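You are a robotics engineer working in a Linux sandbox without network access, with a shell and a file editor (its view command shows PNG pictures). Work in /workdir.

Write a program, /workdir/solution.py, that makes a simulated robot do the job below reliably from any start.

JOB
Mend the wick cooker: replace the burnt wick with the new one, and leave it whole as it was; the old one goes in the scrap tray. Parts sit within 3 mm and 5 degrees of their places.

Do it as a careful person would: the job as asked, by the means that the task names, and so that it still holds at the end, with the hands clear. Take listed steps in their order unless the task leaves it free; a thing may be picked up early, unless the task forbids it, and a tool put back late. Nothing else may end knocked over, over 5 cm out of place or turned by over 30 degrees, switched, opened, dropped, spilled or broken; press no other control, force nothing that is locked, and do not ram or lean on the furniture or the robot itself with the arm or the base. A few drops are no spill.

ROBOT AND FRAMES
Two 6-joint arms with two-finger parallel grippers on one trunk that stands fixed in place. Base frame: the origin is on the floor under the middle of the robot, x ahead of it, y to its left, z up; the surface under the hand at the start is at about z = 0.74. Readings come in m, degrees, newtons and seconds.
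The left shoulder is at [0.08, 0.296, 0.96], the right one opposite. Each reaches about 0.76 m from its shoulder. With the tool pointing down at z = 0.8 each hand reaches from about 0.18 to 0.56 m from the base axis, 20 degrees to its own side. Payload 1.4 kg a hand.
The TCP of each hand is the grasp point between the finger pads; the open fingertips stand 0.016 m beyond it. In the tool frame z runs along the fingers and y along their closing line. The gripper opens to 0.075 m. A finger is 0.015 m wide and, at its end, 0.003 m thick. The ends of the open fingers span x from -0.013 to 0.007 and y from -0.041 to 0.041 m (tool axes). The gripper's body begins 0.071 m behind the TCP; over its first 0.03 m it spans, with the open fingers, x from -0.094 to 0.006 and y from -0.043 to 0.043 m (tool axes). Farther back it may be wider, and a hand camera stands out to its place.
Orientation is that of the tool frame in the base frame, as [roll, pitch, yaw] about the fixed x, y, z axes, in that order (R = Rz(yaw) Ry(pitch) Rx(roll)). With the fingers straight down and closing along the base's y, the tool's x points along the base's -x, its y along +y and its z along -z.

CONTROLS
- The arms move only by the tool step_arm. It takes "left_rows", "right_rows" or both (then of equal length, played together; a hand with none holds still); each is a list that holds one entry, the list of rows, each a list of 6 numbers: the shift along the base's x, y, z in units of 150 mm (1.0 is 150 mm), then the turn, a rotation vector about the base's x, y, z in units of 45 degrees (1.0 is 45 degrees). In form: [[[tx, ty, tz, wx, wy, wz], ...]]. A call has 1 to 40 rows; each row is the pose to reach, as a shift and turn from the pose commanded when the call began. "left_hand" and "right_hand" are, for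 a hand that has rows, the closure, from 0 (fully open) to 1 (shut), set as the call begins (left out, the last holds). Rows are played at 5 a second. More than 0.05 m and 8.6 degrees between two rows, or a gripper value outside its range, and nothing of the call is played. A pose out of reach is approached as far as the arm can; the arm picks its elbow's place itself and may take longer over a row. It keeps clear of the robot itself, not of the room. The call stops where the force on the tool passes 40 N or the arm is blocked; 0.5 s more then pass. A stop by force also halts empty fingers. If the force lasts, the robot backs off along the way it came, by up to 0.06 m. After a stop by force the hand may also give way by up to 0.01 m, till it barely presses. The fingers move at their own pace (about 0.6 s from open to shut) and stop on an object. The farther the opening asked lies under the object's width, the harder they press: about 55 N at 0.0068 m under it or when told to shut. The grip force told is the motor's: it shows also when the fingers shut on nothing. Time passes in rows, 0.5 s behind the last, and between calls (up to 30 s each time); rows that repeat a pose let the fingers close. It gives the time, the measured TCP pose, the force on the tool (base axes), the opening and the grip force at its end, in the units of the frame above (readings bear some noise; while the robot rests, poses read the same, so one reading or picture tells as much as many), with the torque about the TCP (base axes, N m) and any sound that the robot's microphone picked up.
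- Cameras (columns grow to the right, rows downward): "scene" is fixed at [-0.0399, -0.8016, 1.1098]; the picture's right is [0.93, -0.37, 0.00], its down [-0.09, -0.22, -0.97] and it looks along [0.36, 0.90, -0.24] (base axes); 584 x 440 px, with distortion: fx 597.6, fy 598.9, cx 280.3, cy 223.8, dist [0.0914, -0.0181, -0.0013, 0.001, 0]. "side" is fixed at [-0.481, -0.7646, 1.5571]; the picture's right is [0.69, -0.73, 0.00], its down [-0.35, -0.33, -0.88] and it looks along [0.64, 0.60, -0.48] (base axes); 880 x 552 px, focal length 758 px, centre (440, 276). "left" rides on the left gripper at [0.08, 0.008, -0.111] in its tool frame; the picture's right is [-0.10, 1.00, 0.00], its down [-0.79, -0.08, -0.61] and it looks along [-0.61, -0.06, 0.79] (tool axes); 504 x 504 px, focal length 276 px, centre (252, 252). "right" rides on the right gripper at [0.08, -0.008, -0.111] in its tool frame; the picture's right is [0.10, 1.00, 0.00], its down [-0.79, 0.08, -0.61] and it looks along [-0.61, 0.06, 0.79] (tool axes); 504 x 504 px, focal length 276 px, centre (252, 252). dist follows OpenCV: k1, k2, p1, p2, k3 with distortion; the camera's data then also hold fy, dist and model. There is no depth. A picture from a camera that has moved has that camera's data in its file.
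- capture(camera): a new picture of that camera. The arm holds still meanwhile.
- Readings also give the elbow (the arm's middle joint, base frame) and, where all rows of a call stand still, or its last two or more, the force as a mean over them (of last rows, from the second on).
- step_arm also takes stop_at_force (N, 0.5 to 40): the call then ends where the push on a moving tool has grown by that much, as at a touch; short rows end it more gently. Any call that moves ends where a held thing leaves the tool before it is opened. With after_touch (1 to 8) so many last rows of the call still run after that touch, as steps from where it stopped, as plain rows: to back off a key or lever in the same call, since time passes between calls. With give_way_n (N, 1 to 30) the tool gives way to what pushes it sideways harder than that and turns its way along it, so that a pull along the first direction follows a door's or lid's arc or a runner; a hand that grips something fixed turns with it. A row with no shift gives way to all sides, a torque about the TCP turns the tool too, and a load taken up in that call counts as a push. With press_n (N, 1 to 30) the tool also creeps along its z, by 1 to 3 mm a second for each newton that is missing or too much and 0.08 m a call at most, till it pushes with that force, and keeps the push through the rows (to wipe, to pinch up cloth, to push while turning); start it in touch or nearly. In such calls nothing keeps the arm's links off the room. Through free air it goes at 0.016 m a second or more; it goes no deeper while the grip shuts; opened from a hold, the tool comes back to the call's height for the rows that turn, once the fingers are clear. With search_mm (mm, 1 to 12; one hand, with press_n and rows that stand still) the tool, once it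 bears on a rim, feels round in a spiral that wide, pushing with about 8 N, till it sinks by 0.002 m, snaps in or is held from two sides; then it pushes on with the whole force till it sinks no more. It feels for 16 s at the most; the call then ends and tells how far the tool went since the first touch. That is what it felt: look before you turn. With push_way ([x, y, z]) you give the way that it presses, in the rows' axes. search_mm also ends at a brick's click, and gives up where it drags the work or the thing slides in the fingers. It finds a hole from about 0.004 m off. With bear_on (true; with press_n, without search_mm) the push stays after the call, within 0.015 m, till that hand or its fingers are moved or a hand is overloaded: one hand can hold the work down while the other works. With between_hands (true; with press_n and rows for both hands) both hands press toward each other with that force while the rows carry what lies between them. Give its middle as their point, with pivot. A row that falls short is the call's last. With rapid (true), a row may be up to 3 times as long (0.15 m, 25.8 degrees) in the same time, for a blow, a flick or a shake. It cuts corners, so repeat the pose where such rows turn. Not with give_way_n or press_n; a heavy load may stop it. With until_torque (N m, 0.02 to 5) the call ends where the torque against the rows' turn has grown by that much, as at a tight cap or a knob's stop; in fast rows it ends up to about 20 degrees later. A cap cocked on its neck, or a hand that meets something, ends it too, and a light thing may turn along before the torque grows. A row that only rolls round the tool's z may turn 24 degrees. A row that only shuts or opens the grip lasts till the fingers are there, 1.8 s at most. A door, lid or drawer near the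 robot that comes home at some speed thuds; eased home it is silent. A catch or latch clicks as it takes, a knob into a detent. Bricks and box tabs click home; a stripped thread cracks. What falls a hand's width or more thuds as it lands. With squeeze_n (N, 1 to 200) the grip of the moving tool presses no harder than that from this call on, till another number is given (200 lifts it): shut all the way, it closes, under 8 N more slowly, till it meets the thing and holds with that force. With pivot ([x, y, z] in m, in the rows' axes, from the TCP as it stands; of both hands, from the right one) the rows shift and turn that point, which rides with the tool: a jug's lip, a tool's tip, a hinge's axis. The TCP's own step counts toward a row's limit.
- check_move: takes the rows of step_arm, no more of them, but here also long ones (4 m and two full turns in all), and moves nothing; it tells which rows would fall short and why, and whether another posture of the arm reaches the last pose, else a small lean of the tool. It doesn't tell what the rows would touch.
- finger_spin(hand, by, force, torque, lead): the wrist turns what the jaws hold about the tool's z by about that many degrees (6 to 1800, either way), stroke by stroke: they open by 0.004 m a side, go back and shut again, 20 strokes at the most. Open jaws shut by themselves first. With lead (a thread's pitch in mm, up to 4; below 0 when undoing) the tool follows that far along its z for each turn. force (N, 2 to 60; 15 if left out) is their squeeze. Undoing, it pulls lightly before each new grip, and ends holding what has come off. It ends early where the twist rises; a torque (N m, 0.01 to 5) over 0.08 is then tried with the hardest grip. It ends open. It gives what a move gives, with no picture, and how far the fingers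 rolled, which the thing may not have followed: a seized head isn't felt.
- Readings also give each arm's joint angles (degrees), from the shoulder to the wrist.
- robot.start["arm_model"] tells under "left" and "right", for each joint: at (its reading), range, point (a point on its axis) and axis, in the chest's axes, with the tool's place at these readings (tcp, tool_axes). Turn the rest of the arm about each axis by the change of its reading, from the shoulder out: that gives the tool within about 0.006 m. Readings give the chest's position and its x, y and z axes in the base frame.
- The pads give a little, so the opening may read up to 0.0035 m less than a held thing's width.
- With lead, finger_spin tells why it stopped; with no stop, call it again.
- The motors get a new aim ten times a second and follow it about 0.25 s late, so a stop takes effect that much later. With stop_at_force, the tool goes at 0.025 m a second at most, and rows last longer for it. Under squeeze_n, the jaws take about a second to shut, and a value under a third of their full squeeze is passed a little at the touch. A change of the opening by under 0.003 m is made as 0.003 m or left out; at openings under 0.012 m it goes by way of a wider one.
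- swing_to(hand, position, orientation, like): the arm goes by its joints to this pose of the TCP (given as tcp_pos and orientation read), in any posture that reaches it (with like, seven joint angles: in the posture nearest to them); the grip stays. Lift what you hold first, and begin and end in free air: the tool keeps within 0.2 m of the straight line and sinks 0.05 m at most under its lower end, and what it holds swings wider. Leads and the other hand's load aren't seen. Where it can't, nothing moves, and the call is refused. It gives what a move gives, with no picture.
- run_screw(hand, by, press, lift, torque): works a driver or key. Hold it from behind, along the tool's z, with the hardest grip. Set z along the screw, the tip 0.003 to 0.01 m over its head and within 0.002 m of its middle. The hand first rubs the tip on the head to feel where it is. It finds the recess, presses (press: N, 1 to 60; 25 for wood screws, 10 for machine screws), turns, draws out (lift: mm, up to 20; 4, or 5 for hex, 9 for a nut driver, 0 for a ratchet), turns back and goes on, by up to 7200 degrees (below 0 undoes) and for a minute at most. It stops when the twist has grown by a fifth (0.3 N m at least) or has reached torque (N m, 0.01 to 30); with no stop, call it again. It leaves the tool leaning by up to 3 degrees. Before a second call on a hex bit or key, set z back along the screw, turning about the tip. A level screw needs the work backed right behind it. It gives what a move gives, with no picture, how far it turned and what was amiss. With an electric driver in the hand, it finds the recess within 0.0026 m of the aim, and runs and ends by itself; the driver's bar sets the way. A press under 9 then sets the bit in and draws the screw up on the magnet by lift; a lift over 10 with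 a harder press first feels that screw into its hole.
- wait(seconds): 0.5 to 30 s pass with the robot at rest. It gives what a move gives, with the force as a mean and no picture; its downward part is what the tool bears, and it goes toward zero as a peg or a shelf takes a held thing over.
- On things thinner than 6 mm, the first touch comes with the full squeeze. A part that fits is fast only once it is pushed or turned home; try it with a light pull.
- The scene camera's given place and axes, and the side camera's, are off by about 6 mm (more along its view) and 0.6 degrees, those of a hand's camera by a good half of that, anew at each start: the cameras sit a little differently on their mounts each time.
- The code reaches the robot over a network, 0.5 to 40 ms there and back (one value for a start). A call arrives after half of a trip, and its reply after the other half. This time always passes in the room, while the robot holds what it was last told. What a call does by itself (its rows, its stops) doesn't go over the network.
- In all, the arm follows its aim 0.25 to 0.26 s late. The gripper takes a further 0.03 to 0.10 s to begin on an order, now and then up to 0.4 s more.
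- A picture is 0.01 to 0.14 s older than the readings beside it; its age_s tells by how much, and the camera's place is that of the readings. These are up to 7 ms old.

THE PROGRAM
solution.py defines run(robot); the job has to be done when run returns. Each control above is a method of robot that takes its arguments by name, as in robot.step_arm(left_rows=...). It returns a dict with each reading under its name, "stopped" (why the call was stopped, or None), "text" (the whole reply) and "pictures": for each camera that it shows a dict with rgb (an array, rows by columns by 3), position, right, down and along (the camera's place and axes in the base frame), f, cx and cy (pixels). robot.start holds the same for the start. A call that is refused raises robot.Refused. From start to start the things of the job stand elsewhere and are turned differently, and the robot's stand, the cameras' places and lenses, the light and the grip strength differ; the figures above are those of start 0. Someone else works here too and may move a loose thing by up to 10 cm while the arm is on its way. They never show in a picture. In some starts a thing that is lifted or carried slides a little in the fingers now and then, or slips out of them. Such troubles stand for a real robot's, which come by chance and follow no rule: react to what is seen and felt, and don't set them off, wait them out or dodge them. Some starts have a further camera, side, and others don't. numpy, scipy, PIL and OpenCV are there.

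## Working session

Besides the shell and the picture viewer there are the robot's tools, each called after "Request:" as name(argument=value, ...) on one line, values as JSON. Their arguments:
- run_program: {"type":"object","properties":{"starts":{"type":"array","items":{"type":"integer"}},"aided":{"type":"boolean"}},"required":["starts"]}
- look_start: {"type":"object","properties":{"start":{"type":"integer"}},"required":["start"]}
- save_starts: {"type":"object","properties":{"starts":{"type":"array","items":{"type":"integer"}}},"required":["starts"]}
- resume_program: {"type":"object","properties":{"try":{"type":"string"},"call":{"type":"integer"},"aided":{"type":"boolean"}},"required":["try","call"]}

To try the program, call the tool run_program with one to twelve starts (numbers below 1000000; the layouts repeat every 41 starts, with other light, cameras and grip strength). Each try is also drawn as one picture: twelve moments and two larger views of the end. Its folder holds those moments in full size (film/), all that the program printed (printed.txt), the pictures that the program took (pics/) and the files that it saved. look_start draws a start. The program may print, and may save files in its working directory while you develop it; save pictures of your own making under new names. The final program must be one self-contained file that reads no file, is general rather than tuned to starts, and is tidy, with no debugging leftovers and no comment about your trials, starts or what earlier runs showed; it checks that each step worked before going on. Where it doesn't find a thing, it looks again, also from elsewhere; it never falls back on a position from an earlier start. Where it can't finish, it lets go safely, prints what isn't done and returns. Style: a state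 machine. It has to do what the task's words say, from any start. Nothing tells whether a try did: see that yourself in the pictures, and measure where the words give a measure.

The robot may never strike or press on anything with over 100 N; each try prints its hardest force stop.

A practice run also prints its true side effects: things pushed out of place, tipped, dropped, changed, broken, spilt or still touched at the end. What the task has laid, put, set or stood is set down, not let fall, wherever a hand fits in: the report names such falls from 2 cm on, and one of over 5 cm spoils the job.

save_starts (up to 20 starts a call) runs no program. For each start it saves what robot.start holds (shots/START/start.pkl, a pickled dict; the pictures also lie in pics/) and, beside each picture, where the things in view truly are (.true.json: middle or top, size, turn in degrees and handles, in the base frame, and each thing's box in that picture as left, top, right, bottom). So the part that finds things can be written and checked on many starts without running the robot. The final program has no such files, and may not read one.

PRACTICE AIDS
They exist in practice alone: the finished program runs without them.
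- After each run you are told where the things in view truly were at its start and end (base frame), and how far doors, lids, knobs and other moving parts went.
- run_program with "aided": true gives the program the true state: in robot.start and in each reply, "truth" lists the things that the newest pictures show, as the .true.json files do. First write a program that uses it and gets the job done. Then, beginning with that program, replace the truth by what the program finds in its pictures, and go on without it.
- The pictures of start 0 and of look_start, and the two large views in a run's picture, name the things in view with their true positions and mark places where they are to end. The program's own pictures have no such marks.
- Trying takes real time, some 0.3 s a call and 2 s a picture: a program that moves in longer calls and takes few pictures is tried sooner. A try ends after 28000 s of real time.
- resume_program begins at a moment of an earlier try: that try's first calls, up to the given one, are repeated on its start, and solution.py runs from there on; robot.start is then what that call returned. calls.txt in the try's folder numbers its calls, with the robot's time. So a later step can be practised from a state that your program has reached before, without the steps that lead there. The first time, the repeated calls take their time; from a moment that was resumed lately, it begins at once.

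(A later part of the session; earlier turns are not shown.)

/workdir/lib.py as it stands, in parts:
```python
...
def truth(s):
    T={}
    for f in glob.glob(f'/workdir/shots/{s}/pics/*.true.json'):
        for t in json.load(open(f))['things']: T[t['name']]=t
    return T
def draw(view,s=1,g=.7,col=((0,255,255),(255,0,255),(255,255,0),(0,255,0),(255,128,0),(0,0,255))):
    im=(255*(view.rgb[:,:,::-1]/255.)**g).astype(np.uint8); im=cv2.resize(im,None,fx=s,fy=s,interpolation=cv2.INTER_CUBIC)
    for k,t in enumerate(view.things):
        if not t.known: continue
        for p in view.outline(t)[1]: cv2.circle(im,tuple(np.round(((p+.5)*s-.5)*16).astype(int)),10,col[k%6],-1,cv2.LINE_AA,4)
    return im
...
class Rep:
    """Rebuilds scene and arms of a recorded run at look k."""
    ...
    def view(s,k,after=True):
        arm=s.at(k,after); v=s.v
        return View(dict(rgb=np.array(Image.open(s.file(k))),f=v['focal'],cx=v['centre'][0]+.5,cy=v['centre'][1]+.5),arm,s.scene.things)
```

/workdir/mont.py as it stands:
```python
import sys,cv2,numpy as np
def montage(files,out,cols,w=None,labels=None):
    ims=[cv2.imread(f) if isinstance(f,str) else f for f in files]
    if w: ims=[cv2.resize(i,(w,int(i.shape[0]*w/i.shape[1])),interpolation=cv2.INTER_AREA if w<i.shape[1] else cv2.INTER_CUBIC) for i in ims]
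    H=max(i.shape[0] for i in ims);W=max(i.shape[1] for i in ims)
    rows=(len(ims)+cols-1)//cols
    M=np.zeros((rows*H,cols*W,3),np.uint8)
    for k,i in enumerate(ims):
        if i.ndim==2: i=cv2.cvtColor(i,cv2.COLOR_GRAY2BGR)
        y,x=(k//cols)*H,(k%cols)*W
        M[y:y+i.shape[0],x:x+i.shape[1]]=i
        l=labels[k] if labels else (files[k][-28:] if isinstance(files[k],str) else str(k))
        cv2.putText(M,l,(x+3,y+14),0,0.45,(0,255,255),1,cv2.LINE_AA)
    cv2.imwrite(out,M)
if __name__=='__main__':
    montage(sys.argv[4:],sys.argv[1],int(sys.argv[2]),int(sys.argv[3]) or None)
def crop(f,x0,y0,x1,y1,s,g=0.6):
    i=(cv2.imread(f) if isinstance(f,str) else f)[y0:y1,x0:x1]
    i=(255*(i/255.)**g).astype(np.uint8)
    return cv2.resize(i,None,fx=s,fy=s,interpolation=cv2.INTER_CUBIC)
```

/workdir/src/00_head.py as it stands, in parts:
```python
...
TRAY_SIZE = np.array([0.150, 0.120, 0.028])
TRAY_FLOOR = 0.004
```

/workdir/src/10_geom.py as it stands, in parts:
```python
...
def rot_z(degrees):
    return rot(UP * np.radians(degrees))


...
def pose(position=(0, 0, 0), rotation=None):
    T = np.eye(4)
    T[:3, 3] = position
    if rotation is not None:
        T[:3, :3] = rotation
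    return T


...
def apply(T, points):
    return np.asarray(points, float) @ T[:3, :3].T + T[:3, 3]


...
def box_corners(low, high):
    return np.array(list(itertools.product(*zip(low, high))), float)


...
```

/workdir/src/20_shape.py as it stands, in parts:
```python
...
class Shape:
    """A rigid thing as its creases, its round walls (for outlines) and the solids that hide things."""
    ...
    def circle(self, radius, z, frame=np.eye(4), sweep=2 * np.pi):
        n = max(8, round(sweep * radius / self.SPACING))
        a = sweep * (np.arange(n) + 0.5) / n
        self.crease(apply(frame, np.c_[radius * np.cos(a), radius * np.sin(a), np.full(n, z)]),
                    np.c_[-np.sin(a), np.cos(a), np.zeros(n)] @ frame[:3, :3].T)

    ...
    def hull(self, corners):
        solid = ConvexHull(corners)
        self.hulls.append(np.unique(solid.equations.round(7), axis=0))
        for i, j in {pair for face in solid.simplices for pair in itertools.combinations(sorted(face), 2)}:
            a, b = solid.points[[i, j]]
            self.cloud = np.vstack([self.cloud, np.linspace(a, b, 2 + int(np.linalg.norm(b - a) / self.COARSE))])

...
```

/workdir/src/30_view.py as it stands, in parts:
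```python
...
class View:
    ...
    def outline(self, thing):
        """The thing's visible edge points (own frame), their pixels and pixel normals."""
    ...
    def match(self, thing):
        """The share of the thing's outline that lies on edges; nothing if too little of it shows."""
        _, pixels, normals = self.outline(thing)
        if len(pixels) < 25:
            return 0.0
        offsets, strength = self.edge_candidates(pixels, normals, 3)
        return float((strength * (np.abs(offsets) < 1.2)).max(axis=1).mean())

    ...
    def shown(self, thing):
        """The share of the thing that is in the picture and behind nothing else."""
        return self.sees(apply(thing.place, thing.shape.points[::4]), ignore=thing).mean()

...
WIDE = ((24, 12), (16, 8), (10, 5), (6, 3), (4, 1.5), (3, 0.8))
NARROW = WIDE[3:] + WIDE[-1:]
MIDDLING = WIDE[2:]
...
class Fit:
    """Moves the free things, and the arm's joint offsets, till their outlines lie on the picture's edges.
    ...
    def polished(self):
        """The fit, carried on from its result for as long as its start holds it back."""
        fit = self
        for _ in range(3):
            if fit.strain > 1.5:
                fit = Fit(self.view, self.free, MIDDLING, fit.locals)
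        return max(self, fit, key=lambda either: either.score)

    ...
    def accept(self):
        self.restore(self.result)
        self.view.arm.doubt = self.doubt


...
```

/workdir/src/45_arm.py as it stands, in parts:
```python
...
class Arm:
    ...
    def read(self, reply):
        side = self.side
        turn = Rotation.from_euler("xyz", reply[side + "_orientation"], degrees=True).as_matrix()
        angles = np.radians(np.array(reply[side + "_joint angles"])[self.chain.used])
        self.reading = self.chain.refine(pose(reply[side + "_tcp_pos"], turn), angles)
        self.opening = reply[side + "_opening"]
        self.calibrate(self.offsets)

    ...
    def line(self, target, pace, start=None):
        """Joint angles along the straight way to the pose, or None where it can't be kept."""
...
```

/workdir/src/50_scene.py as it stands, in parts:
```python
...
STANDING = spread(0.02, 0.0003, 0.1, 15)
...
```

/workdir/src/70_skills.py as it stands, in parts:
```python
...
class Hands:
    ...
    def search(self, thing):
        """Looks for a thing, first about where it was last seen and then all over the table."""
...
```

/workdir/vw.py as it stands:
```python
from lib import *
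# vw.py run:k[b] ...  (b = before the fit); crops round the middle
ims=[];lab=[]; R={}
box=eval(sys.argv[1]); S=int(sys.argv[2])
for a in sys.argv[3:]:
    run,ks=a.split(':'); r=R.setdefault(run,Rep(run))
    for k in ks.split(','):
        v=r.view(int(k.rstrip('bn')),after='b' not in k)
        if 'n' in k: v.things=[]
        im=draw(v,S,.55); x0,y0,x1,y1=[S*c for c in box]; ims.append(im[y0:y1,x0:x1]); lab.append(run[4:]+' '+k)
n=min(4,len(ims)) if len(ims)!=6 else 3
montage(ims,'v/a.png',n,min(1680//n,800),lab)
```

```bash
cd /workdir && cat src/80_job.py; cat dev.py; cat mk.sh; python3 vw.py "(0,0,504,504)" 1 013_start162:38b,41b,44b 013_start147:30b
```

```text
# ---------------------------------------------------------------- the job

class Job:
    """The state machine. Each state does one step, checks it and names the next state."""

    def __init__(self, robot):
        self.robot = robot
        self.hands = Hands(robot)
        self.scene, self.planner = self.hands.scene, self.hands.planner
        self.limits = {self.find: 6, self.take: 12, self.set_down: 10, self.fit: 8, self.decide: 40, self.recover: 20}
        self.visits = collections.Counter()
        self.restart = self.prepare
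        self.part = self.plan = None
        self.tries_with_grasp = 0

    def run(self):
        state = self.prepare
        while state:
            self.visits[state, self.part] += 1
            if self.visits[state, self.part] > self.limits.get(state, 4):
                state = self.give_up
            try:
                state = state()
            except (Trouble, self.robot.Refused) as trouble:
                print(f"{state.__name__}: {trouble}")
                state = self.recover

    def attempt(self):
        return contextlib.suppress(Trouble, self.robot.Refused)

    def prepare(self):
        """Takes both arms aside and finds where each camera sits on its hand."""
        for arm in self.hands.arms:
            mounts = [self.scene.measure_mount(self.scene.look(arm))]
            self.hands.rest(arm)
            mounts.append(self.scene.measure_mount(self.scene.look(arm)))
            arm.mount = max(mounts, key=lambda mount: mount[0])[1]
        self.restart = self.survey
        return self.survey

    def survey(self):
        """Finds the cooker, the tray, the new wick and the free table, and calibrates both arms on them."""
        hands, scene = self.hands, self.scene
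        for arm, turns in zip(hands.arms, ((20, 55, -15), (40, 5))):
            arm.grip(0.01)
            for inward in turns:
                view = hands.look_from(arm, hands.lookout(arm, inward))
                in_view = [thing for thing in scene.standing() if thing.parent is None and view.shown(thing) > 0.4]
                if in_view:
                    scene.refit(view, dict.fromkeys(in_view, STEADY))
                for thing in (scene.cooker, scene.tray, scene.fresh):
                    if not thing.known:
                        scene.find(view, thing)
                if scene.cooker.known:
                    scene.table.add(view, scene.cooker)
        self.restart = self.decide
        return self.decide

    def next_move(self):
        """The part to move next and where it goes (None: aside on the table); no part if all are home."""
        scene = self.scene
        order = [scene.burnt, scene.fresh, scene.chimney, scene.support]
        part = next((part for part in order if not scene.is_home(part)), None)
        if part is None:
            return None, None
        in_hand = [other for other in order if isinstance(other.parent, Arm)]
        in_the_way = [other for other in order[:order.index(part):-1] if other.parent is scene.cooker]
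        needs_cooker = scene.cooker in (part.parent, scene.home(part))
        first = (in_hand + in_the_way * needs_cooker + [part])[0]
        grasp_is_poor = in_hand and self.tries_with_grasp >= 3
        return first, scene.home(part) if first is part and not grasp_is_poor else None

    def decide(self):
        """Chooses the next step from where things are now."""
        if not all(thing.known for thing in self.scene.things):
            return self.find
        self.part, home = self.next_move()
        if self.part is None:
            return self.inspect
        self.plan = self.planner.plan(self.part, home, in_stages=self.visits[self.set_down, self.part] < 4)
        if self.plan is None:
            raise Trouble(f"there is no way to move the {self.part.name}")
        if self.part.parent is not self.plan.arm:
            return self.take
        return self.fit if self.plan.parent is self.scene.cooker else self.set_down

    def find(self):
        self.hands.search(next(thing for thing in self.scene.things if not thing.known))
        return self.decide

    def take(self):
        self.tries_with_grasp = 0
        self.hands.pick(self.plan.arm, self.part, self.plan.grasp)
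        return self.decide

    def set_down(self):
        self.hands.set_down(self.plan.arm, self.plan.parent, self.plan.place)
        return self.decide

    def fit(self):
        self.tries_with_grasp += 1
        self.hands.seat(self.plan.arm, self.plan.place)
        return self.decide

    def recover(self):
        for arm in self.hands.arms:
            with self.attempt():
                self.hands.recover(arm)
        return self.restart

    def inspect(self):
        """A last look at the cooker and at the tray."""
        scene = self.scene
        for parts in ((scene.support, scene.chimney), (scene.burnt,)):
            for arm, tool in itertools.islice(self.planner.outlooks(parts[0].place[:3, 3]), 1):
                view = self.hands.look_from(arm, tool)
                for part in parts:
                    self.hands.measure(arm, part, view)
        return self.withdraw if all(map(scene.is_home, scene.parts)) else self.decide

    def withdraw(self):
        for arm in self.hands.arms:
            self.hands.rest(arm)
        print("The cooker has its new wick and is whole again; the burnt wick is in the scrap tray.")

    def give_up(self):
        """Sets down what is held, takes the hands away and tells what is left to do."""
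        hands, scene = self.hands, self.scene
        for arm in hands.arms:
            with self.attempt():
                plan = arm.load and self.planner.plan(arm.load, None)
                if plan:
                    hands.set_down(arm, None, plan.place)
            with self.attempt():
                if arm.load:
                    any(hands.lower(arm, arm.place) for _ in range(12))
                    hands.release(arm, scene.bearer(arm.load, arm.load.place))
            with self.attempt():
                hands.rest(arm)
        left = [f"the {part.name} isn't in its place" for part in scene.parts if not scene.is_home(part)]
        if scene.burnt.parent is scene.cooker:
            left.append("the cooker still has its burnt wick")
        print("Not done:", "; ".join(left) or "the last check")


def run(robot):
    Job(robot).run()


# ======== development logging
import pickle as _pk, time as _tm, traceback as _tb
np.set_printoptions(suppress=True,precision=1,linewidth=200,formatter={'float':lambda x:'%.1f'%x})
_K=np.repeat([1e3,57.3],3); _L=open('log.txt','w'); _views=[]; _st={'n':0,'t':0,'t0':_tm.time()}
def _log(*a): print(f"[{_st['n']} {_st['t']:.0f}s]",*a,file=_L,flush=True)
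def _wrap(cls,name,before=None,after=None):
    f=getattr(cls,name); static=isinstance(cls.__dict__[name],staticmethod)
    def g(*a,**k):
        c=before(*a,**k) if before else None
        r=f(*a,**k)
        if after: after(r,c,*a,**k)
        return r
    g.__name__=name; setattr(cls,name,staticmethod(g) if static else g)
def _snap(things): return [(t.name,None if t.parent is None else getattr(t.parent,'name','arm_'+getattr(t.parent,'side','')),t.local) for t in things]
def _look(v,c,sc,arm):
    _views.append(dict(call=_st['n'],side=arm.side,reading=arm.reading,offsets=arm.offsets,doubt=arm.doubt,mount=arm.mount,opening=arm.opening,things=_snap(sc.things),focal=v.focal,centre=v.centre)); v.rec=_views[-1]; _st['sc']=sc
    _log('LOOK',len(_views)-1,arm.side,arm.place[:3,3]*1e3)
_wrap(Scene,'look',after=_look)
def _acc(r,c,f):
    v=f.view; v.rec['after']=(v.arm.offsets,_snap(v.things)); out=[]
    for t,p in zip(f.free,c):
        s=f'{t.name} q{f.matches[t]:.2f}'+('' if p is None else f' d{difference(t.local,p)*_K}' )
        if t.parent is None: s+=f' at{t.place[:2,3]*1e3} {turn_of(t.place):.1f}'
        elif isinstance(t.parent,Arm) and np.linalg.norm((t.place-_st['sc'].cooker.place)[:2,3])<.03: o=inverse(_st['sc'].cooker.place)@t.place; s+=f' REL{o[:3,3]*1e3} tilt{tilt_of(o):.1f} turn{turn_of(o):.1f}'
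        elif isinstance(t.parent,Arm): s+=f' z{(t.place[2,3]-TABLE)*1e3:.1f} tilt{tilt_of(t.place):.1f}'
        else: s+=f' loc{t.local[:3,3]*1e3} tilt{tilt_of(t.local):.1f} turn{turn_of(t.local):.1f}'
        out.append(s)
    _log('   fit',' | '.join(out),'off',np.degrees(v.arm.offsets))
_wrap(Fit,'accept',lambda f:[t.local for t in f.free],_acc)
_oab=Scene.accept_best
def _accept_best(sc,fits,least=FAIR_MATCH):
    fits=list(fits); r=_oab(sc,fits,least)
    if not r: _log('   nofit',[t.name for t in fits[0].free] if fits else '',sorted([round(float(f.quality),2) for f in fits])[::-1][:6])
    return r
Scene.accept_best=_accept_best
_wrap(Scene,'measure_mount',after=lambda r,c,v:_log('   mount',round(r[0],2),difference(r[1],v.arm.mount)*_K))
_wrap(Arm,'follow',lambda a,p:a.q,lambda r,c,a,p:_log('  follow',a.side[0],len(p),'err',difference(a.place,a.chain.forward(p[-1])[0])[:3]*1e3,'jerr',np.degrees(a.q-p[-1])*10,'run',np.degrees(p[-1]-c)))
_pul=[]; _calls=[]
_wrap(Arm,'pulse',lambda a,ch:(a.q,a.place,a.stuck.copy()),lambda r,c,a,ch:(_pul.append((a.side,ch,a.q-c[0],c[2],c[0],a.load and a.load.name)),_st.get('in') or _log('  pulse want',(a.jacobian@ch)[:3]*1e3,'got',difference(a.place,c[1])[:3]*1e3)))
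_wrap(Arm,'settle',lambda a,T,w,point=(0,0,0):(_st.__setitem__('in',1),_st['n'],a.miss(T,w,point)),lambda r,c,a,T,w,point=(0,0,0):(_st.__setitem__('in',0),_log(f'  settle {c[2]:.1f}->{a.miss(T,w,point):.1f} in {_st["n"]-c[1]}',a.error(T,point)*_K)))
_wrap(Arm,'grip',after=lambda r,c,a,o,*x,**k:_log('  grip',a.side[0],o,'->',a.opening))
def _pl(p,c,pl,part,*x,**k):
    if p is None: return _log(' plan',part.name,'NONE')
    T=p.place@p.grasp; _log(' plan',part.name,p.arm.side,f'cost {p.cost:.1f} lean {180-tilt_of(T):.0f} swing {wrap(heading_of(T)-p.arm.heading_to(T[:3,3])):.0f} to',getattr(p.parent,'name','table'),p.place[:3,3]*1e3)
_wrap(Planner,'plan',after=_pl)
for _n in('pick','set_down','seat','search','recover'): _wrap(Hands,_n,lambda h,*a,_n=_n,**k:_log('==',_n,*[getattr(x,'name',getattr(x,'side','')) for x in a]))
_wrap(Job,'inspect',lambda j:_log('== inspect'))
_ti=Trouble.__init__
def _tinit(s,m): _ti(s,m); _log('!!TROUBLE',m)
Trouble.__init__=_tinit
class _R:
    def __init__(s,r): s.r=r; s.start=r.start; s.Refused=r.Refused
    def __getattr__(s,n):
        def g(**k):
            _st['n']+=1
            try: r=getattr(s.r,n)(**k)
            except s.r.Refused as e: _log('!!REFUSED',e); raise
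            _st['t']=r.get('time_s') or _st['t']
            if n!='capture': _calls.append((_st['n'],k,{a:b for a,b in r.items() if a!='pictures'},[(p.name,p.parent.side) for p in _st['sc'].parts if isinstance(p.parent,Arm)]))
            txt=[l for l in r['text'].split('\n') if any(w in l.lower() for w in('sound','heard','short','thud','click'))]
            if txt or r.get('stopped'): _log('!!TEXT',r.get('stopped'),txt)
            return r
        return g
def run(robot):
    job=Job(_R(robot))
    try: job.run()
    except Exception: _tb.print_exc(file=_L); print(_tb.format_exc()[-600:])
    finally:
        print('calls',_st['n'],'looks',len(_views),'robot s',_st['t'],'real s',round(_tm.time()-_st['t0']),'cpu',round(_tm.process_time()))
        _pk.dump(dict(views=_views,pulses=_pul,calls=_calls,bare=job.scene.table.bare,start={k:v for k,v in robot.start.items() if k not in('pictures','truth')}),open('rec.pkl','wb')); _L.flush()
#!/bin/sh
cd /workdir; cat src/*.py > solution.py; [ "$1" = final ] || cat dev.py >> solution.py; python3 -c "import ast;ast.parse(open('solution.py').read())"; wc -l solution.py
```

View /workdir/v/a.png

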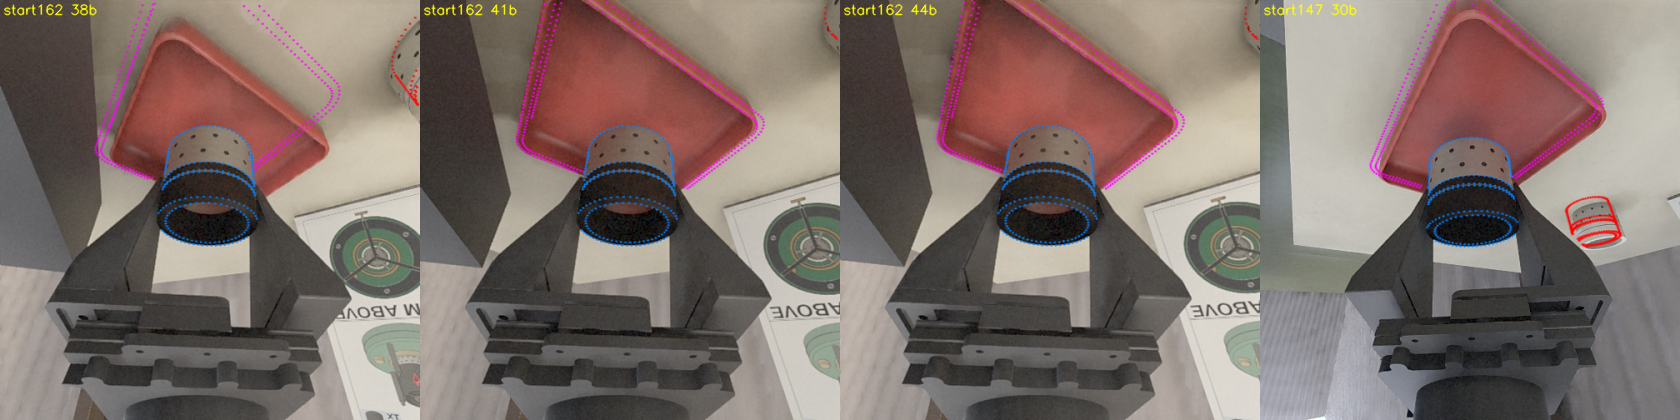

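```bash
cd /workdir && cat lib.py vw.py lg.sh; ls; ls runs 2>/dev/null | tail -20
```

```text
import glob,pickle,json,time,sys
for _f in sorted(glob.glob('/workdir/src/*.py')): exec(compile(open(_f).read(),_f,'exec'))
from mont import montage,crop
np.set_printoptions(suppress=True,precision=2,linewidth=180)
K=np.repeat([1e3,57.3],3)
class Fake:
    def __init__(s,n): s.start=pickle.load(open(f'/workdir/shots/{n}/start.pkl','rb'))
    def capture(s,camera): return s.start
def truth(s):
    T={}
    for f in glob.glob(f'/workdir/shots/{s}/pics/*.true.json'):
        for t in json.load(open(f))['things']: T[t['name']]=t
    return T
def draw(view,s=1,g=.7,col=((0,255,255),(255,0,255),(255,255,0),(0,255,0),(255,128,0),(0,0,255))):
    im=(255*(view.rgb[:,:,::-1]/255.)**g).astype(np.uint8); im=cv2.resize(im,None,fx=s,fy=s,interpolation=cv2.INTER_CUBIC)
    for k,t in enumerate(view.things):
        if not t.known: continue
        for p in view.outline(t)[1]: cv2.circle(im,tuple(np.round(((p+.5)*s-.5)*16).astype(int)),10,col[k%6],-1,cv2.LINE_AA,4)
    return im
from PIL import Image
class Rep:
    """Rebuilds scene and arms of a recorded run at look k."""
    def __init__(s,run):
        s.dir=glob.glob(f'/workdir/runs/{run}*')[0]; s.rec=pickle.load(open(s.dir+'/rec.pkl','rb')); s.start=s.rec['start']
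        s.hands=Hands(s); s.scene=s.hands.scene; s.planner=s.hands.planner; s.scene.table.bare=s.rec['bare']
        s.pics=sorted(glob.glob(s.dir+'/pics/*.png'))
    def at(s,k,after=True):
        for j in range(k+1):
            v=s.rec['views'][j]; arm=s.hands.arms[v['side']=='right']
            arm.reading,arm.doubt,arm.mount,arm.opening=v['reading'],v['doubt'],v['mount'],v['opening']
            off,snap=v['after'] if (after or j<k) and 'after' in v and j>3 else (v['offsets'],v['things'])
            arm.calibrate(off)
        names={t.name:t for t in s.scene.things}; names.update({'arm_left':s.hands.arms[0],'arm_right':s.hands.arms[1],None:None})
        for n,p,l in snap:
            if n in names: names[n].parent,names[n].local=names[p],l
        for a in s.hands.arms: a.load=next((p for p in s.scene.parts if p.parent is a),None)
        s.arm=arm; s.v=v
        return arm
    def file(s,k):
        v=s.rec['views'][k]
        return [p for p in s.pics if not p.split('/')[-1].startswith('000_')][k]
    def view(s,k,after=True):
        arm=s.at(k,after); v=s.v
        return View(dict(rgb=np.array(Image.open(s.file(k))),f=v['focal'],cx=v['centre'][0]+.5,cy=v['centre'][1]+.5),arm,s.scene.things)
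from lib import *
# vw.py run:k[b] ...  (b = before the fit); crops round the middle
ims=[];lab=[]; R={}
box=eval(sys.argv[1]); S=int(sys.argv[2])
for a in sys.argv[3:]:
    run,ks=a.split(':'); r=R.setdefault(run,Rep(run))
    for k in ks.split(','):
        v=r.view(int(k.rstrip('bn')),after='b' not in k)
        if 'n' in k: v.things=[]
        im=draw(v,S,.55); x0,y0,x1,y1=[S*c for c in box]; ims.append(im[y0:y1,x0:x1]); lab.append(run[4:]+' '+k)
n=min(4,len(ims)) if len(ims)!=6 else 3
montage(ims,'v/a.png',n,min(1680//n,800),lab)
#!/bin/sh
# lg.sh run from_call to_call
awk -v a=$2 -v b=$3 '{n=substr($1,2)+0; if(n>=a&&n<=b)print}' runs/$1*/log.txt | sed 's/ off \[.*//; s/ jerr .*//; s/^\[\([0-9]*\) [0-9]*s\]/\1/' | cut -c1-${4:-190}
ba.py
baf.py
calib.py
dev.py
dims.json
ex_base.py
ex_dis.py
ex_id.py
fo.py
fr.py
fr2.py
kin.py
lg.sh
lib.py
mk.sh
mont.py
obs0.pkl
obs8.pkl
old
pics
plot.py
pu.py
runs
shots
solution.py
src
start0
sub.py
t1.py
t10.py
t2.py
t3.py
t4.py
t5.py
t6.py
t7.py
t8.py
t9.py
tab.py
v
vw.py
005_start8
006_start8
007_start8
008_start8
009_start8
010_start43
010_start44
010_start54
010_start62
011_start44
012_start103
012_start125
012_start136
012_start85
013_start124
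013_start132
013_start147
013_start162
013_start166
013_start177
```

```bash
cd /workdir && grep -n -E "tray|TROUBLE|==" runs/013_start162/log.txt | sed 's/ off \[.*//' | cut -c1-200 | head -90; cat runs/013_start162/printed.txt | tail -20
```

```text
20:[11 20s]    fit scrap tray q0.58 at[223.5 -349.0] 74.4
32:[19 39s] == pick left pan support 
54:[33 64s] == set_down left  
69:[43 81s] == pick right chimney 
92:[60 114s] == set_down right  
108:[71 133s] == pick right burnt wick 
131:[85 160s] == set_down right  
146:[96 179s]  plan burnt wick right cost 4.8 lean 20 swing -61 to scrap tray [233.1 -351.7 744.0]
147:[96 179s] == pick right burnt wick 
167:[108 197s]  plan burnt wick right cost 4.8 lean 20 swing -61 to scrap tray [233.1 -351.7 744.0]
168:[108 197s] == set_down right scrap tray 
174:[112 206s]    nofit ['scrap tray'] [0.21, 0.2, 0.17, 0.08, 0.08, 0.07]
175:[112 206s]    nofit ['scrap tray'] [0.41, 0.26, 0.12, 0.06, 0.04]
176:[112 206s] !!TROUBLE the scrap tray isn't where it was
177:[112 206s] == recover left
178:[112 206s] == recover right
183:[115 211s] == search scrap tray
187:[118 222s]    fit scrap tray q0.71 at[246.3 -367.5] -15.4
188:[118 222s]  plan burnt wick right cost 2.9 lean 20 swing -61 to scrap tray [246.3 -367.5 744.0]
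189:[118 222s] == set_down right scrap tray 
193:[120 227s]    nofit ['scrap tray'] [0.43, 0.43, 0.34, 0.29, 0.27, 0.26]
194:[120 227s]    nofit ['scrap tray'] [0.45, 0.04]
195:[120 227s] !!TROUBLE the scrap tray isn't where it was
196:[120 227s] == recover left
197:[120 227s] == recover right
202:[123 232s] == search scrap tray
206:[126 237s]    fit scrap tray q0.70 at[245.2 -366.9] -15.1
207:[126 237s]  plan burnt wick right cost 2.9 lean 20 swing -61 to scrap tray [245.2 -366.9 744.0]
208:[126 237s] == set_down right scrap tray 
212:[128 242s]    nofit ['scrap tray'] [0.43, 0.4, 0.29, 0.28, 0.25, 0.23]
213:[128 242s]    nofit ['scrap tray'] [0.43, 0.05]
214:[128 242s] !!TROUBLE the scrap tray isn't where it was
215:[128 242s] == recover left
216:[128 242s] == recover right
221:[131 247s] == search scrap tray
225:[134 252s]    fit scrap tray q0.61 at[243.4 -364.3] -16.0
226:[134 252s]  plan burnt wick right cost 2.9 lean 20 swing -61 to scrap tray [243.4 -364.3 744.1]
227:[134 252s] == set_down right scrap tray 
231:[136 257s]    nofit ['scrap tray'] [0.41, 0.38, 0.34, 0.3, 0.26, 0.14]
232:[136 257s]    nofit ['scrap tray'] [0.05]
233:[136 257s] !!TROUBLE the scrap tray isn't where it was
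234:[136 257s] == recover left
235:[136 257s] == recover right
240:[139 262s] == search scrap tray
244:[142 267s]    fit scrap tray q0.77 at[245.0 -367.0] -15.0
245:[142 267s]  plan burnt wick right cost 2.9 lean 20 swing -61 to scrap tray [245.0 -367.0 744.0]
246:[142 267s] == set_down right scrap tray 
250:[144 271s]    nofit ['scrap tray'] [0.44, 0.44, 0.35, 0.33, 0.28, 0.19]
251:[144 271s]    nofit ['scrap tray'] [0.44, 0.04]
252:[144 271s] !!TROUBLE the scrap tray isn't where it was
253:[144 271s] == recover left
254:[144 271s] == recover right
259:[147 276s] == search scrap tray
263:[150 282s]    fit scrap tray q0.72 at[245.9 -365.9] -14.5
264:[150 282s]  plan burnt wick right cost 2.9 lean 20 swing -61 to scrap tray [245.9 -365.9 744.0]
265:[150 282s] == set_down right scrap tray 
269:[152 286s]    nofit ['scrap tray'] [0.41, 0.36, 0.36, 0.34, 0.24, 0.17]
270:[152 286s]    nofit ['scrap tray'] [0.04]
271:[152 286s] !!TROUBLE the scrap tray isn't where it was
272:[152 286s] == recover left
273:[152 286s] == recover right
278:[155 291s] == search scrap tray
282:[158 296s]    fit scrap tray q0.80 at[247.7 -367.0] -14.5
283:[158 296s]  plan burnt wick right cost 2.9 lean 20 swing -61 to scrap tray [247.7 -367.0 744.0]
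284:[158 296s] == set_down right scrap tray 
288:[160 301s]    fit scrap tray q0.49 d[-5.7 0.8 0.0 -0.0 0.0 -0.9] at[242.0 -366.2] -15.4
298:[168 314s]    fit scrap tray q0.47 d[-0.6 -1.5 -0.0 0.0 -0.0 -0.4] at[241.4 -367.6] -15.8 | burnt wick q0.79 d[1.4 0.2 -2.8 -1.0 -0.4 -0.0] loc[-1.7 -0.8 1.2] tilt1.1 turn112.9
300:[168 314s] == pick right new wick 
324:[184 345s] == seat right 
354:[203 373s] == pick right chimney 
363:[208 382s] !!TROUBLE the chimney isn't where it was
364:[208 382s] == recover left
365:[208 382s] == recover right
367:[209 387s] == search chimney
374:[212 390s] == pick right chimney 
396:[225 411s] == seat right 
433:[250 447s] == pick left pan support 
457:[265 475s] == seat left 
485:[281 498s] == inspect
494:[287 524s]    fit scrap tray q0.73 d[6.0 0.8 0.0 0.0 0.0 1.0] at[247.5 -366.9] -14.8 | burnt wick q0.74 d[-1.7 -0.8 1.0 0.5 -0.1 0.0] loc[-3.4 -1.6 2.2] tilt0.8 turn112.9
set_down: the scrap tray isn't where it was
set_down: the scrap tray isn't where it was
set_down: the scrap tray isn't where it was
set_down: the scrap tray isn't where it was
set_down: the scrap tray isn't where it was
set_down: the scrap tray isn't where it was
take: the chimney isn't where it was
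The cooker has its new wick and is whole again; the burnt wick is in the scrap tray.
calls 288 looks 97 robot s 531.7 real s 716 cpu 54
```

```bash
cd /workdir && python3 vw.py "(60,0,460,260)" 2 013_start162:41,41n 013_start147:30,30n && python3 - <<'E'
from PIL import Image
im=Image.open('/workdir/v/a.png'); print(im.size)
E
```

```text
(1680, 273)
```

```bash
cd /workdir && python3 - <<'E'
from lib import *
r=Rep('013_start162'); ims=[];lab=[]
for k,a in ((41,False),):
    v=r.view(k,a)
    fits=[Fit(v,{r.scene.tray:STANDING},s).polished() for s in (NARROW,WIDE)]
    f=max(fits,key=lambda f:f.quality); f.accept(); print(f.quality)
    ims.append(draw(v,2,.55)[0:520,120:920]); lab.append('fit')
    v.things=[]; ims.append(draw(v,2,.55)[0:520,120:920]); lab.append('raw')
for k in range(4,10):
    v=r.view(k,True)
    if r.scene.tray.known: ims.append(draw(v,2,.55)[0:520,120:920] if 0 else cv2.resize(draw(v,2,.55),(800,800))[:520]); lab.append(str(k))
    if len(ims)==4: break
montage(ims,'v/a.png',2,800,lab)
E
```

```text
0.43171626329421997
```

View /workdir/v/a.png

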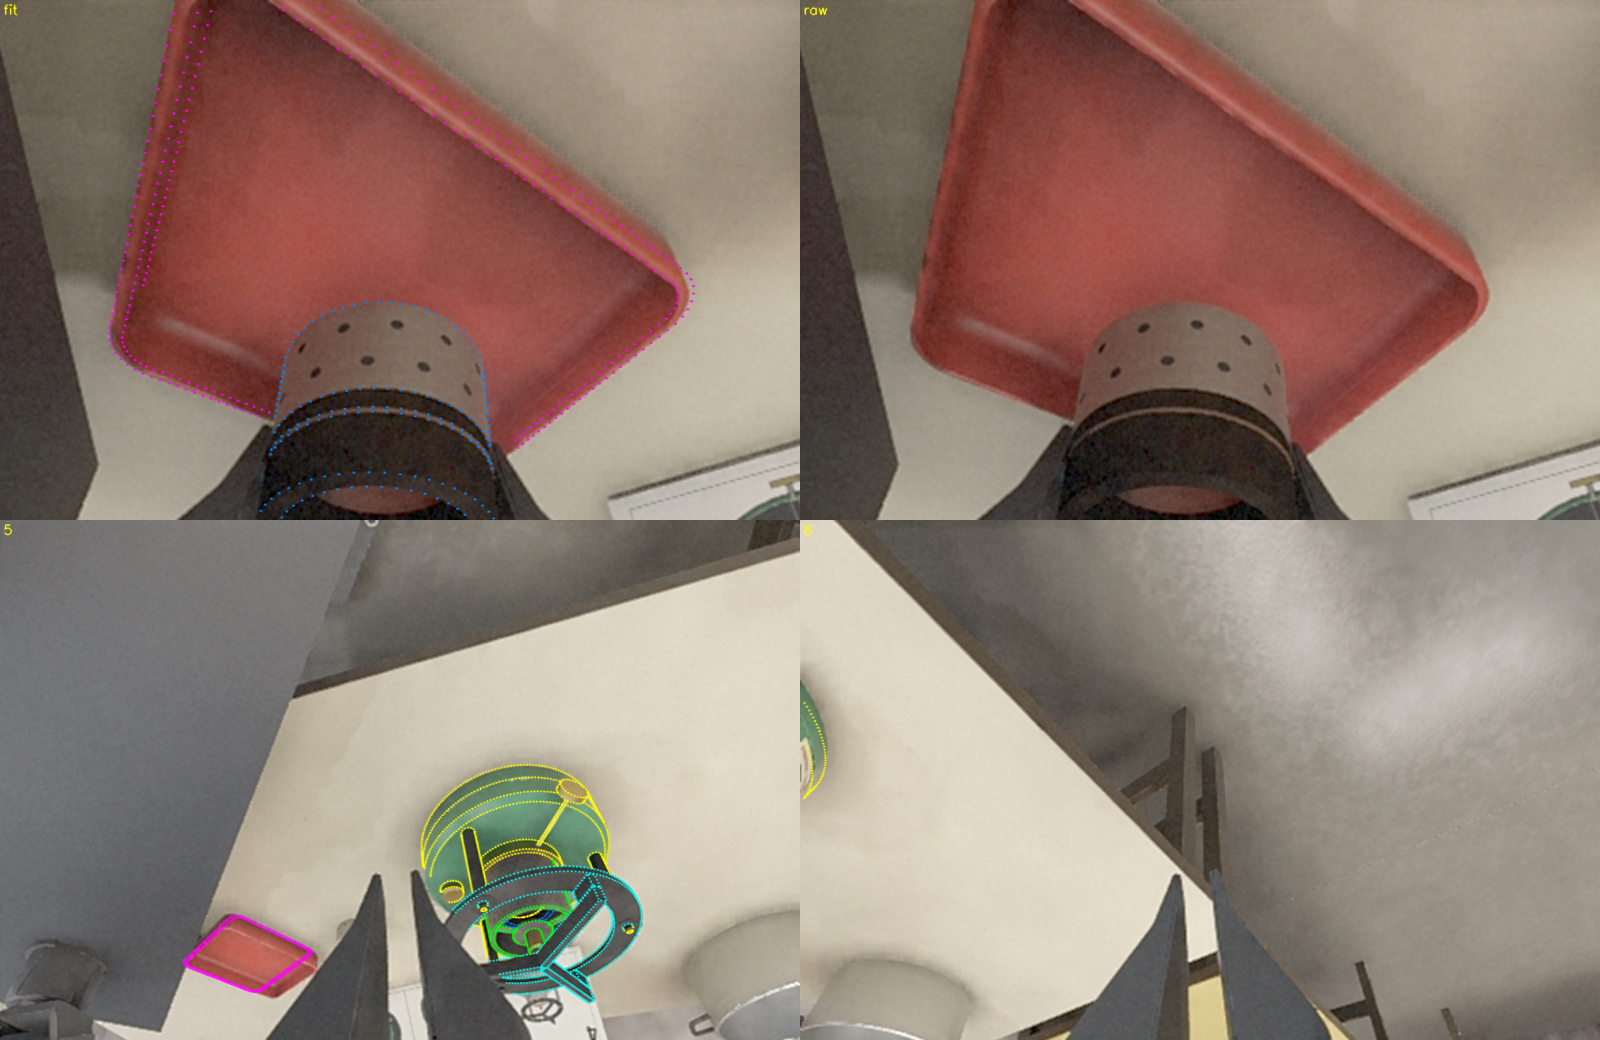

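```bash
cd /workdir && cat > t11.py <<'E'
from lib import *
import re
cases=[]
for run in ['013_start124','013_start132','013_start147','013_start162','013_start166','013_start177','012_start103','012_start85']:
    try: r=Rep(run)
    except Exception as e: print(run,e); continue
    look=None; ks=[]
    for l in open(r.dir+'/log.txt'):
        m=re.search(r'LOOK (\d+)',l)
        if m: look=int(m.group(1))
        if 'fit scrap tray' in l or "nofit ['scrap tray']" in l: ks.append(look)
    ks=sorted(set(k for k in ks if k>12))
    if run=='013_start162': ks=[41,44,46,56,58,96]
    for k in ks: cases.append((run,k))
print(cases)
R={}
def mk(lines,corner=0.014,wall=0.004):
    shape=Shape(); height=TRAY_SIZE[2]
    for quarter in range(4):
        side = pose(rotation=rot_z(90 * quarter))
        x, y = np.roll(TRAY_SIZE[:2], quarter) / 2
        for inset, z in lines:
            shape.line(*apply(side, [[x - inset, corner - y, z], [x - inset, y - corner, z]]))
            shape.circle(corner - inset, z, side @ pose([x - corner, y - corner, 0]), np.pi / 2)
        shape.hull(apply(side, box_corners([x - wall, corner / 2 - y, 0], [x, y - corner / 2, height])))
    shape.hull(box_corners([*(wall - TRAY_SIZE[:2] / 2), 0], [*(TRAY_SIZE[:2] / 2 - wall), TRAY_FLOOR]))
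    return shape
if __name__=='__main__':
    ims=[];lab=[]
    for run,k in cases:
        r=R.setdefault(run,None) or Rep(run); R[run]=r
        v=r.view(k,True)
        if not r.scene.tray.known: continue
        print(run,k,round(v.match(r.scene.tray),2),round(v.shown(r.scene.tray),2))
        px=v.outline(r.scene.tray)[1]; c=px.mean(0); s=(px.max(0)-px.min(0)).max()/2+15
        v.things=[]
        im=draw(v,1,.6); M=np.array([[200/s,0,200-c[0]*200/s],[0,200/s,200-c[1]*200/s]])
        ims.append(cv2.warpAffine(im,M,(400,400),flags=cv2.INTER_CUBIC)); lab.append(f'{run[9:]} {k}')
    montage(ims[:12],'v/a.png',4,420,lab[:12])
E
python3 t11.py
```

```text
[('013_start124', 30), ('013_start124', 32), ('013_start124', 69), ('013_start132', 30), ('013_start132', 32), ('013_start132', 80), ('013_start147', 30), ('013_start147', 32), ('013_start147', 34), ('013_start147', 80), ('013_start162', 41), ('013_start162', 44), ('013_start162', 46), ('013_start162', 56), ('013_start162', 58), ('013_start162', 96), ('013_start166', 30), ('013_start166', 32), ('013_start166', 72), ('013_start177', 31), ('013_start177', 33), ('013_start177', 74), ('012_start103', 31), ('012_start103', 33), ('012_start103', 35), ('012_start103', 87), ('012_start85', 31), ('012_start85', 33), ('012_start85', 83)]
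013_start124 30 0.67 0.64
013_start124 32 0.63 0.88
013_start124 69 0.59 0.97
013_start132 30 0.59 0.65
013_start132 32 0.6 0.84
013_start132 80 0.66 0.99
013_start147 30 0.46 0.71
013_start147 32 0.5 0.72
013_start147 34 0.54 0.94
013_start147 80 0.67 1.0
013_start162 41 0.3 0.69
013_start162 44 0.35 0.69
013_start162 46 0.55 0.86
013_start162 56 0.49 0.7
013_start162 58 0.47 0.92
013_start162 96 0.73 1.0
013_start166 30 0.64 0.67
013_start166 32 0.63 0.89
013_start166 72 0.7 0.9
013_start177 31 0.63 0.66
013_start177 33 0.61 0.86
013_start177 74 0.68 0.94
012_start103 31 0.48 0.82
012_start103 33 0.48 0.83
012_start103 35 0.51 1.0
012_start103 87 0.59 1.0
012_start85 31 0.48 0.62
012_start85 33 0.53 0.77
012_start85 83 0.58 1.0
```

View /workdir/v/a.png

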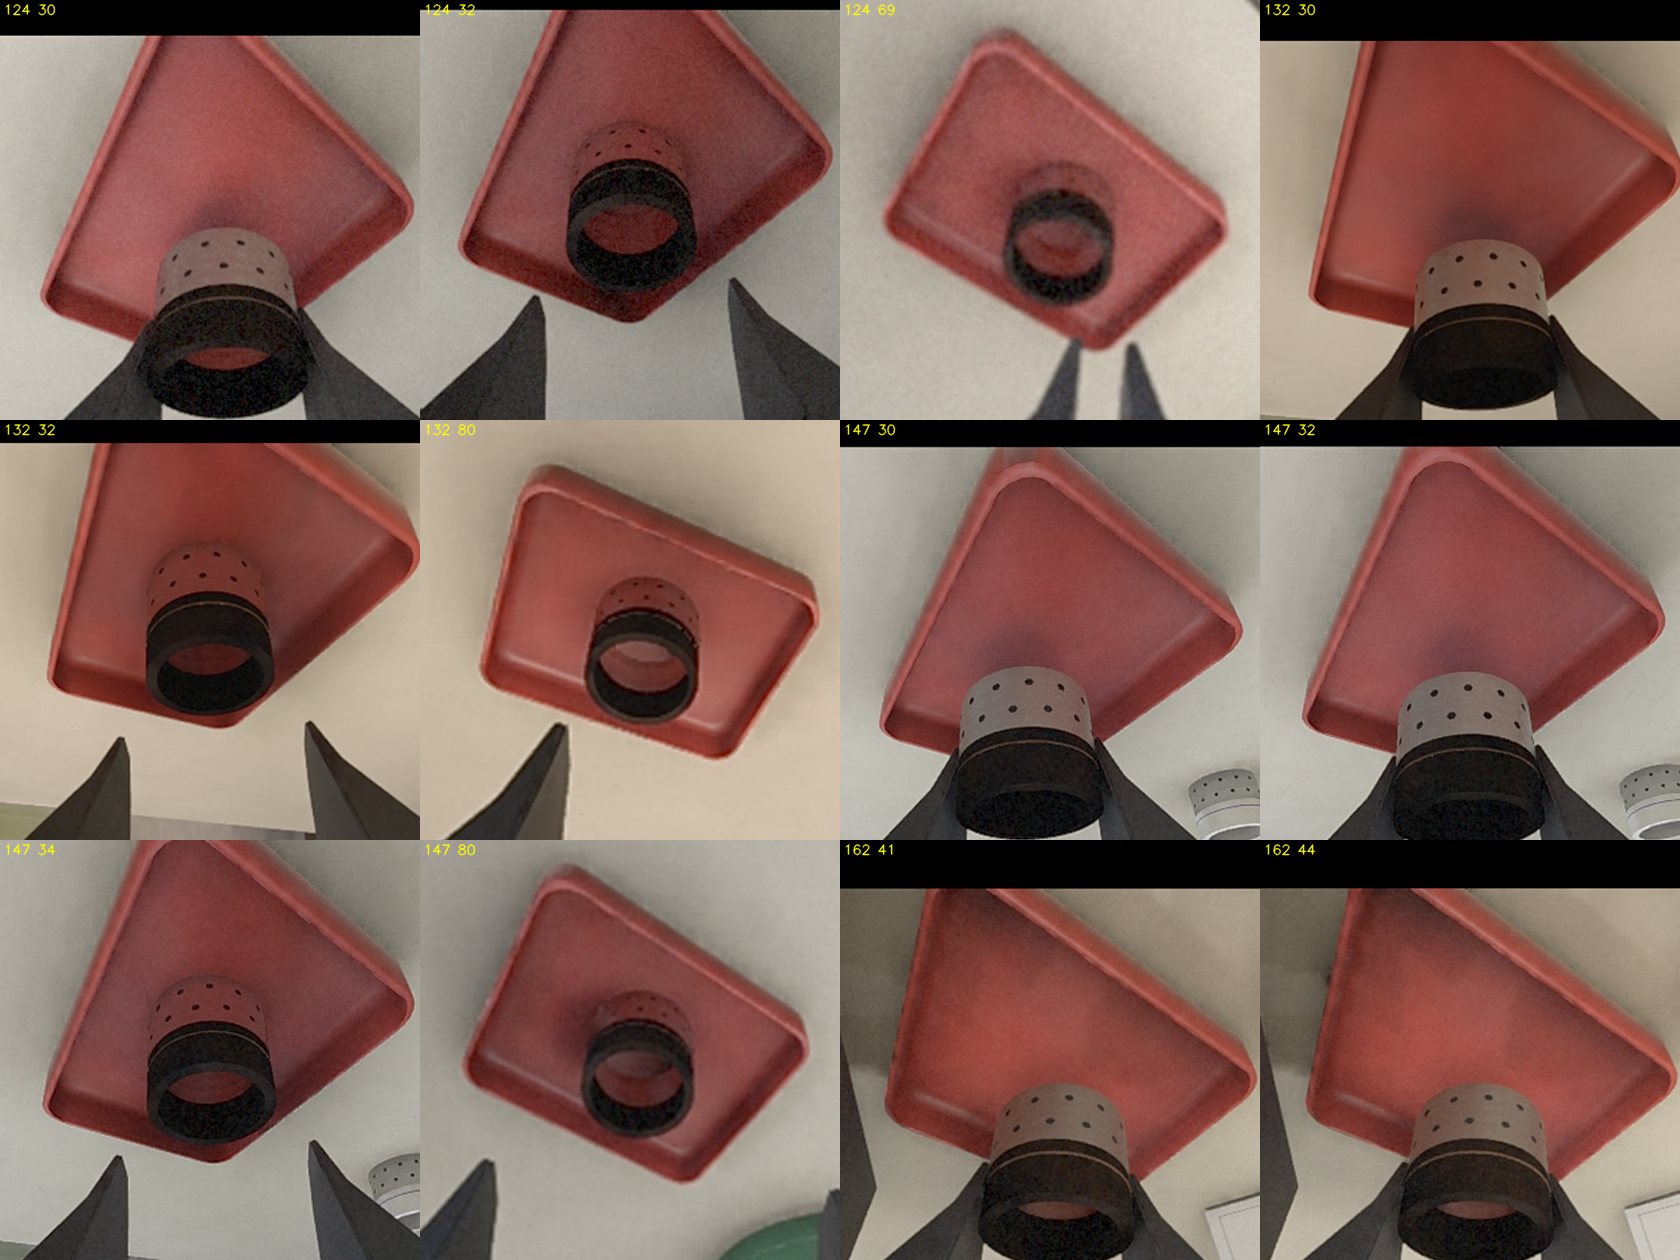

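```bash
cd /workdir && cat > t12.py <<'E'
from t11 import *
import copy
def mk(p):
    oi,oz,ii,iz,bi,bz,corner=np.array(p)/1000
    shape=Shape()
    for quarter in range(4):
        side = pose(rotation=rot_z(90 * quarter))
        x, y = np.roll(TRAY_SIZE[:2], quarter) / 2
        lines=((oi,oz),(ii,iz),(bi,bz))
        for inset, z in lines:
            shape.line(*apply(side, [[x - inset, corner - y, z], [x - inset, y - corner, z]]))
            shape.circle(corner - inset, z, side @ pose([x - corner, y - corner, 0]), np.pi / 2)
        shape.hull(apply(side,[[x-inset,s*(y-corner/2),z] for inset,z in lines for s in (-1,1)]))
    shape.hull(box_corners([*(bi+.002 - TRAY_SIZE[:2] / 2), 0], [*(TRAY_SIZE[:2] / 2 - bi-.002), bz+.002]))
    return shape
V=[]
for run,k in cases:
    r=Rep(run); v=r.view(k,True)
    if r.scene.tray.known and k not in (44,46,32,33): V.append((r,v))
print(len(V))
def ev(p,show=False):
    s=mk(p); q=[]
    for r,v in V:
        r.scene.tray.shape=s
        f=Fit(v,{r.scene.tray:STANDING},MIDDLING); q.append(f.quality)
    if show: print(np.round(q,2))
    return np.mean(q)
p=np.array([0,27,4,28,3,2,14.]); best=ev(p,True)
for step in (1.5,0.75):
  for it in range(2):
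    for i in range(7):
        for s in (step,-step):
            while True:
                t=p.copy(); t[i]+=s; e=ev(t)
                if e>best+0.001: p,best=t,e
                else: break
    print(p,best,flush=True)
ev(p,True)
E
timeout 560 python3 t12.py | tail -12
```

```text
[('013_start124', 30), ('013_start124', 32), ('013_start124', 69), ('013_start132', 30), ('013_start132', 32), ('013_start132', 80), ('013_start147', 30), ('013_start147', 32), ('013_start147', 34), ('013_start147', 80), ('013_start162', 41), ('013_start162', 44), ('013_start162', 46), ('013_start162', 56), ('013_start162', 58), ('013_start162', 96), ('013_start166', 30), ('013_start166', 32), ('013_start166', 72), ('013_start177', 31), ('013_start177', 33), ('013_start177', 74), ('012_start103', 31), ('012_start103', 33), ('012_start103', 35), ('012_start103', 87), ('012_start85', 31), ('012_start85', 33), ('012_start85', 83)]
20
[0.66 0.69 0.52 0.77 0.42 0.54 0.67 0.39 0.42 0.44 0.7  0.65 0.71 0.58 0.69 0.4  0.46 0.65 0.5  0.59]
[ 4.5 28.5  4.  28.   3.   3.5 17. ] 0.7286779820919037
[ 4.5 28.5  4.  28.   3.   3.5 17. ] 0.7286779820919037
[ 3.75 28.5   4.   28.75  3.    2.75 17.  ] 0.7573572397232056
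[ 3.75 28.5   4.   28.75  3.    2.75 17.  ] 0.7573572397232056
[0.74 0.81 0.73 0.85 0.74 0.72 0.82 0.66 0.67 0.69 0.71 0.79 0.89 0.73 0.87 0.7  0.69 0.82 0.71 0.83]
```

```bash
cd /workdir && python3 - <<'E'
from lib import *
for s in range(0,41,4):
    T=truth(s); print(s,[ (k,v.get('size'),v.get('middle') or v.get('top')) for k,v in T.items() if 'tray' in k])
E
cat > t13.py <<'E'
exec(open('t12.py').read().split("p=np.array([0,27")[0])
for p in ([2,27,6,28,4,2,15],[3,28,6.5,28,4,2,16],[1,26,5,28,3,3,15],[3.75,28.5,7,28,3,2.75,17]):
    print(p,ev(np.array(p,float),True))
r,v=V[[i for i,(r,v) in enumerate(V) if '162' in r.dir][0]]
ims=[]
for r,v in [V[2+0],V[4],V[7],V[9]]:
    r.scene.tray.shape=mk([3.75,28.5,4,28.75,3,2.75,17]); f=Fit(v,{r.scene.tray:STANDING},MIDDLING); f.accept()
    ims.append(draw(v,2,.55)[0:560,100:940])
montage(ims,'v/a.png',2,840)
E
python3 t13.py | tail -8
```

```text
0 [('scrap tray', [0.15, 0.12, 0.028], None)]
4 [('scrap tray', [0.15, 0.12, 0.028], None)]
8 [('scrap tray', [0.15, 0.12, 0.028], None)]
12 [('scrap tray', [0.15, 0.12, 0.028], None)]
16 [('scrap tray', [0.15, 0.12, 0.028], None)]
20 [('scrap tray', [0.15, 0.12, 0.028], None)]
24 [('scrap tray', [0.15, 0.12, 0.028], None)]
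28 [('scrap tray', [0.15, 0.12, 0.028], None)]
32 [('scrap tray', [0.15, 0.12, 0.028], None)]
36 [('scrap tray', [0.15, 0.12, 0.028], None)]
40 [('scrap tray', [0.15, 0.12, 0.028], None)]
[0.43 0.62 0.46 0.68 0.44 0.52 0.63 0.35 0.31 0.34 0.64 0.66 0.7  0.58 0.68 0.39 0.39 0.66 0.47 0.61]
[2, 27, 6, 28, 4, 2, 15] 0.529216830432415
[0.48 0.62 0.37 0.7  0.41 0.42 0.68 0.32 0.34 0.33 0.65 0.45 0.7  0.55 0.67 0.4  0.41 0.65 0.35 0.63]
[3, 28, 6.5, 28, 4, 2, 16] 0.5065393701195717
[0.64 0.7  0.58 0.71 0.53 0.64 0.64 0.42 0.4  0.41 0.67 0.69 0.68 0.61 0.67 0.48 0.45 0.6  0.56 0.56]
[1, 26, 5, 28, 3, 3, 15] 0.5819911628961563
[0.39 0.45 0.37 0.49 0.33 0.35 0.51 0.33 0.28 0.4  0.59 0.48 0.56 0.34 0.55 0.43 0.33 0.53 0.33 0.5 ]
[3.75, 28.5, 7, 28, 3, 2.75, 17] 0.426985864341259
```

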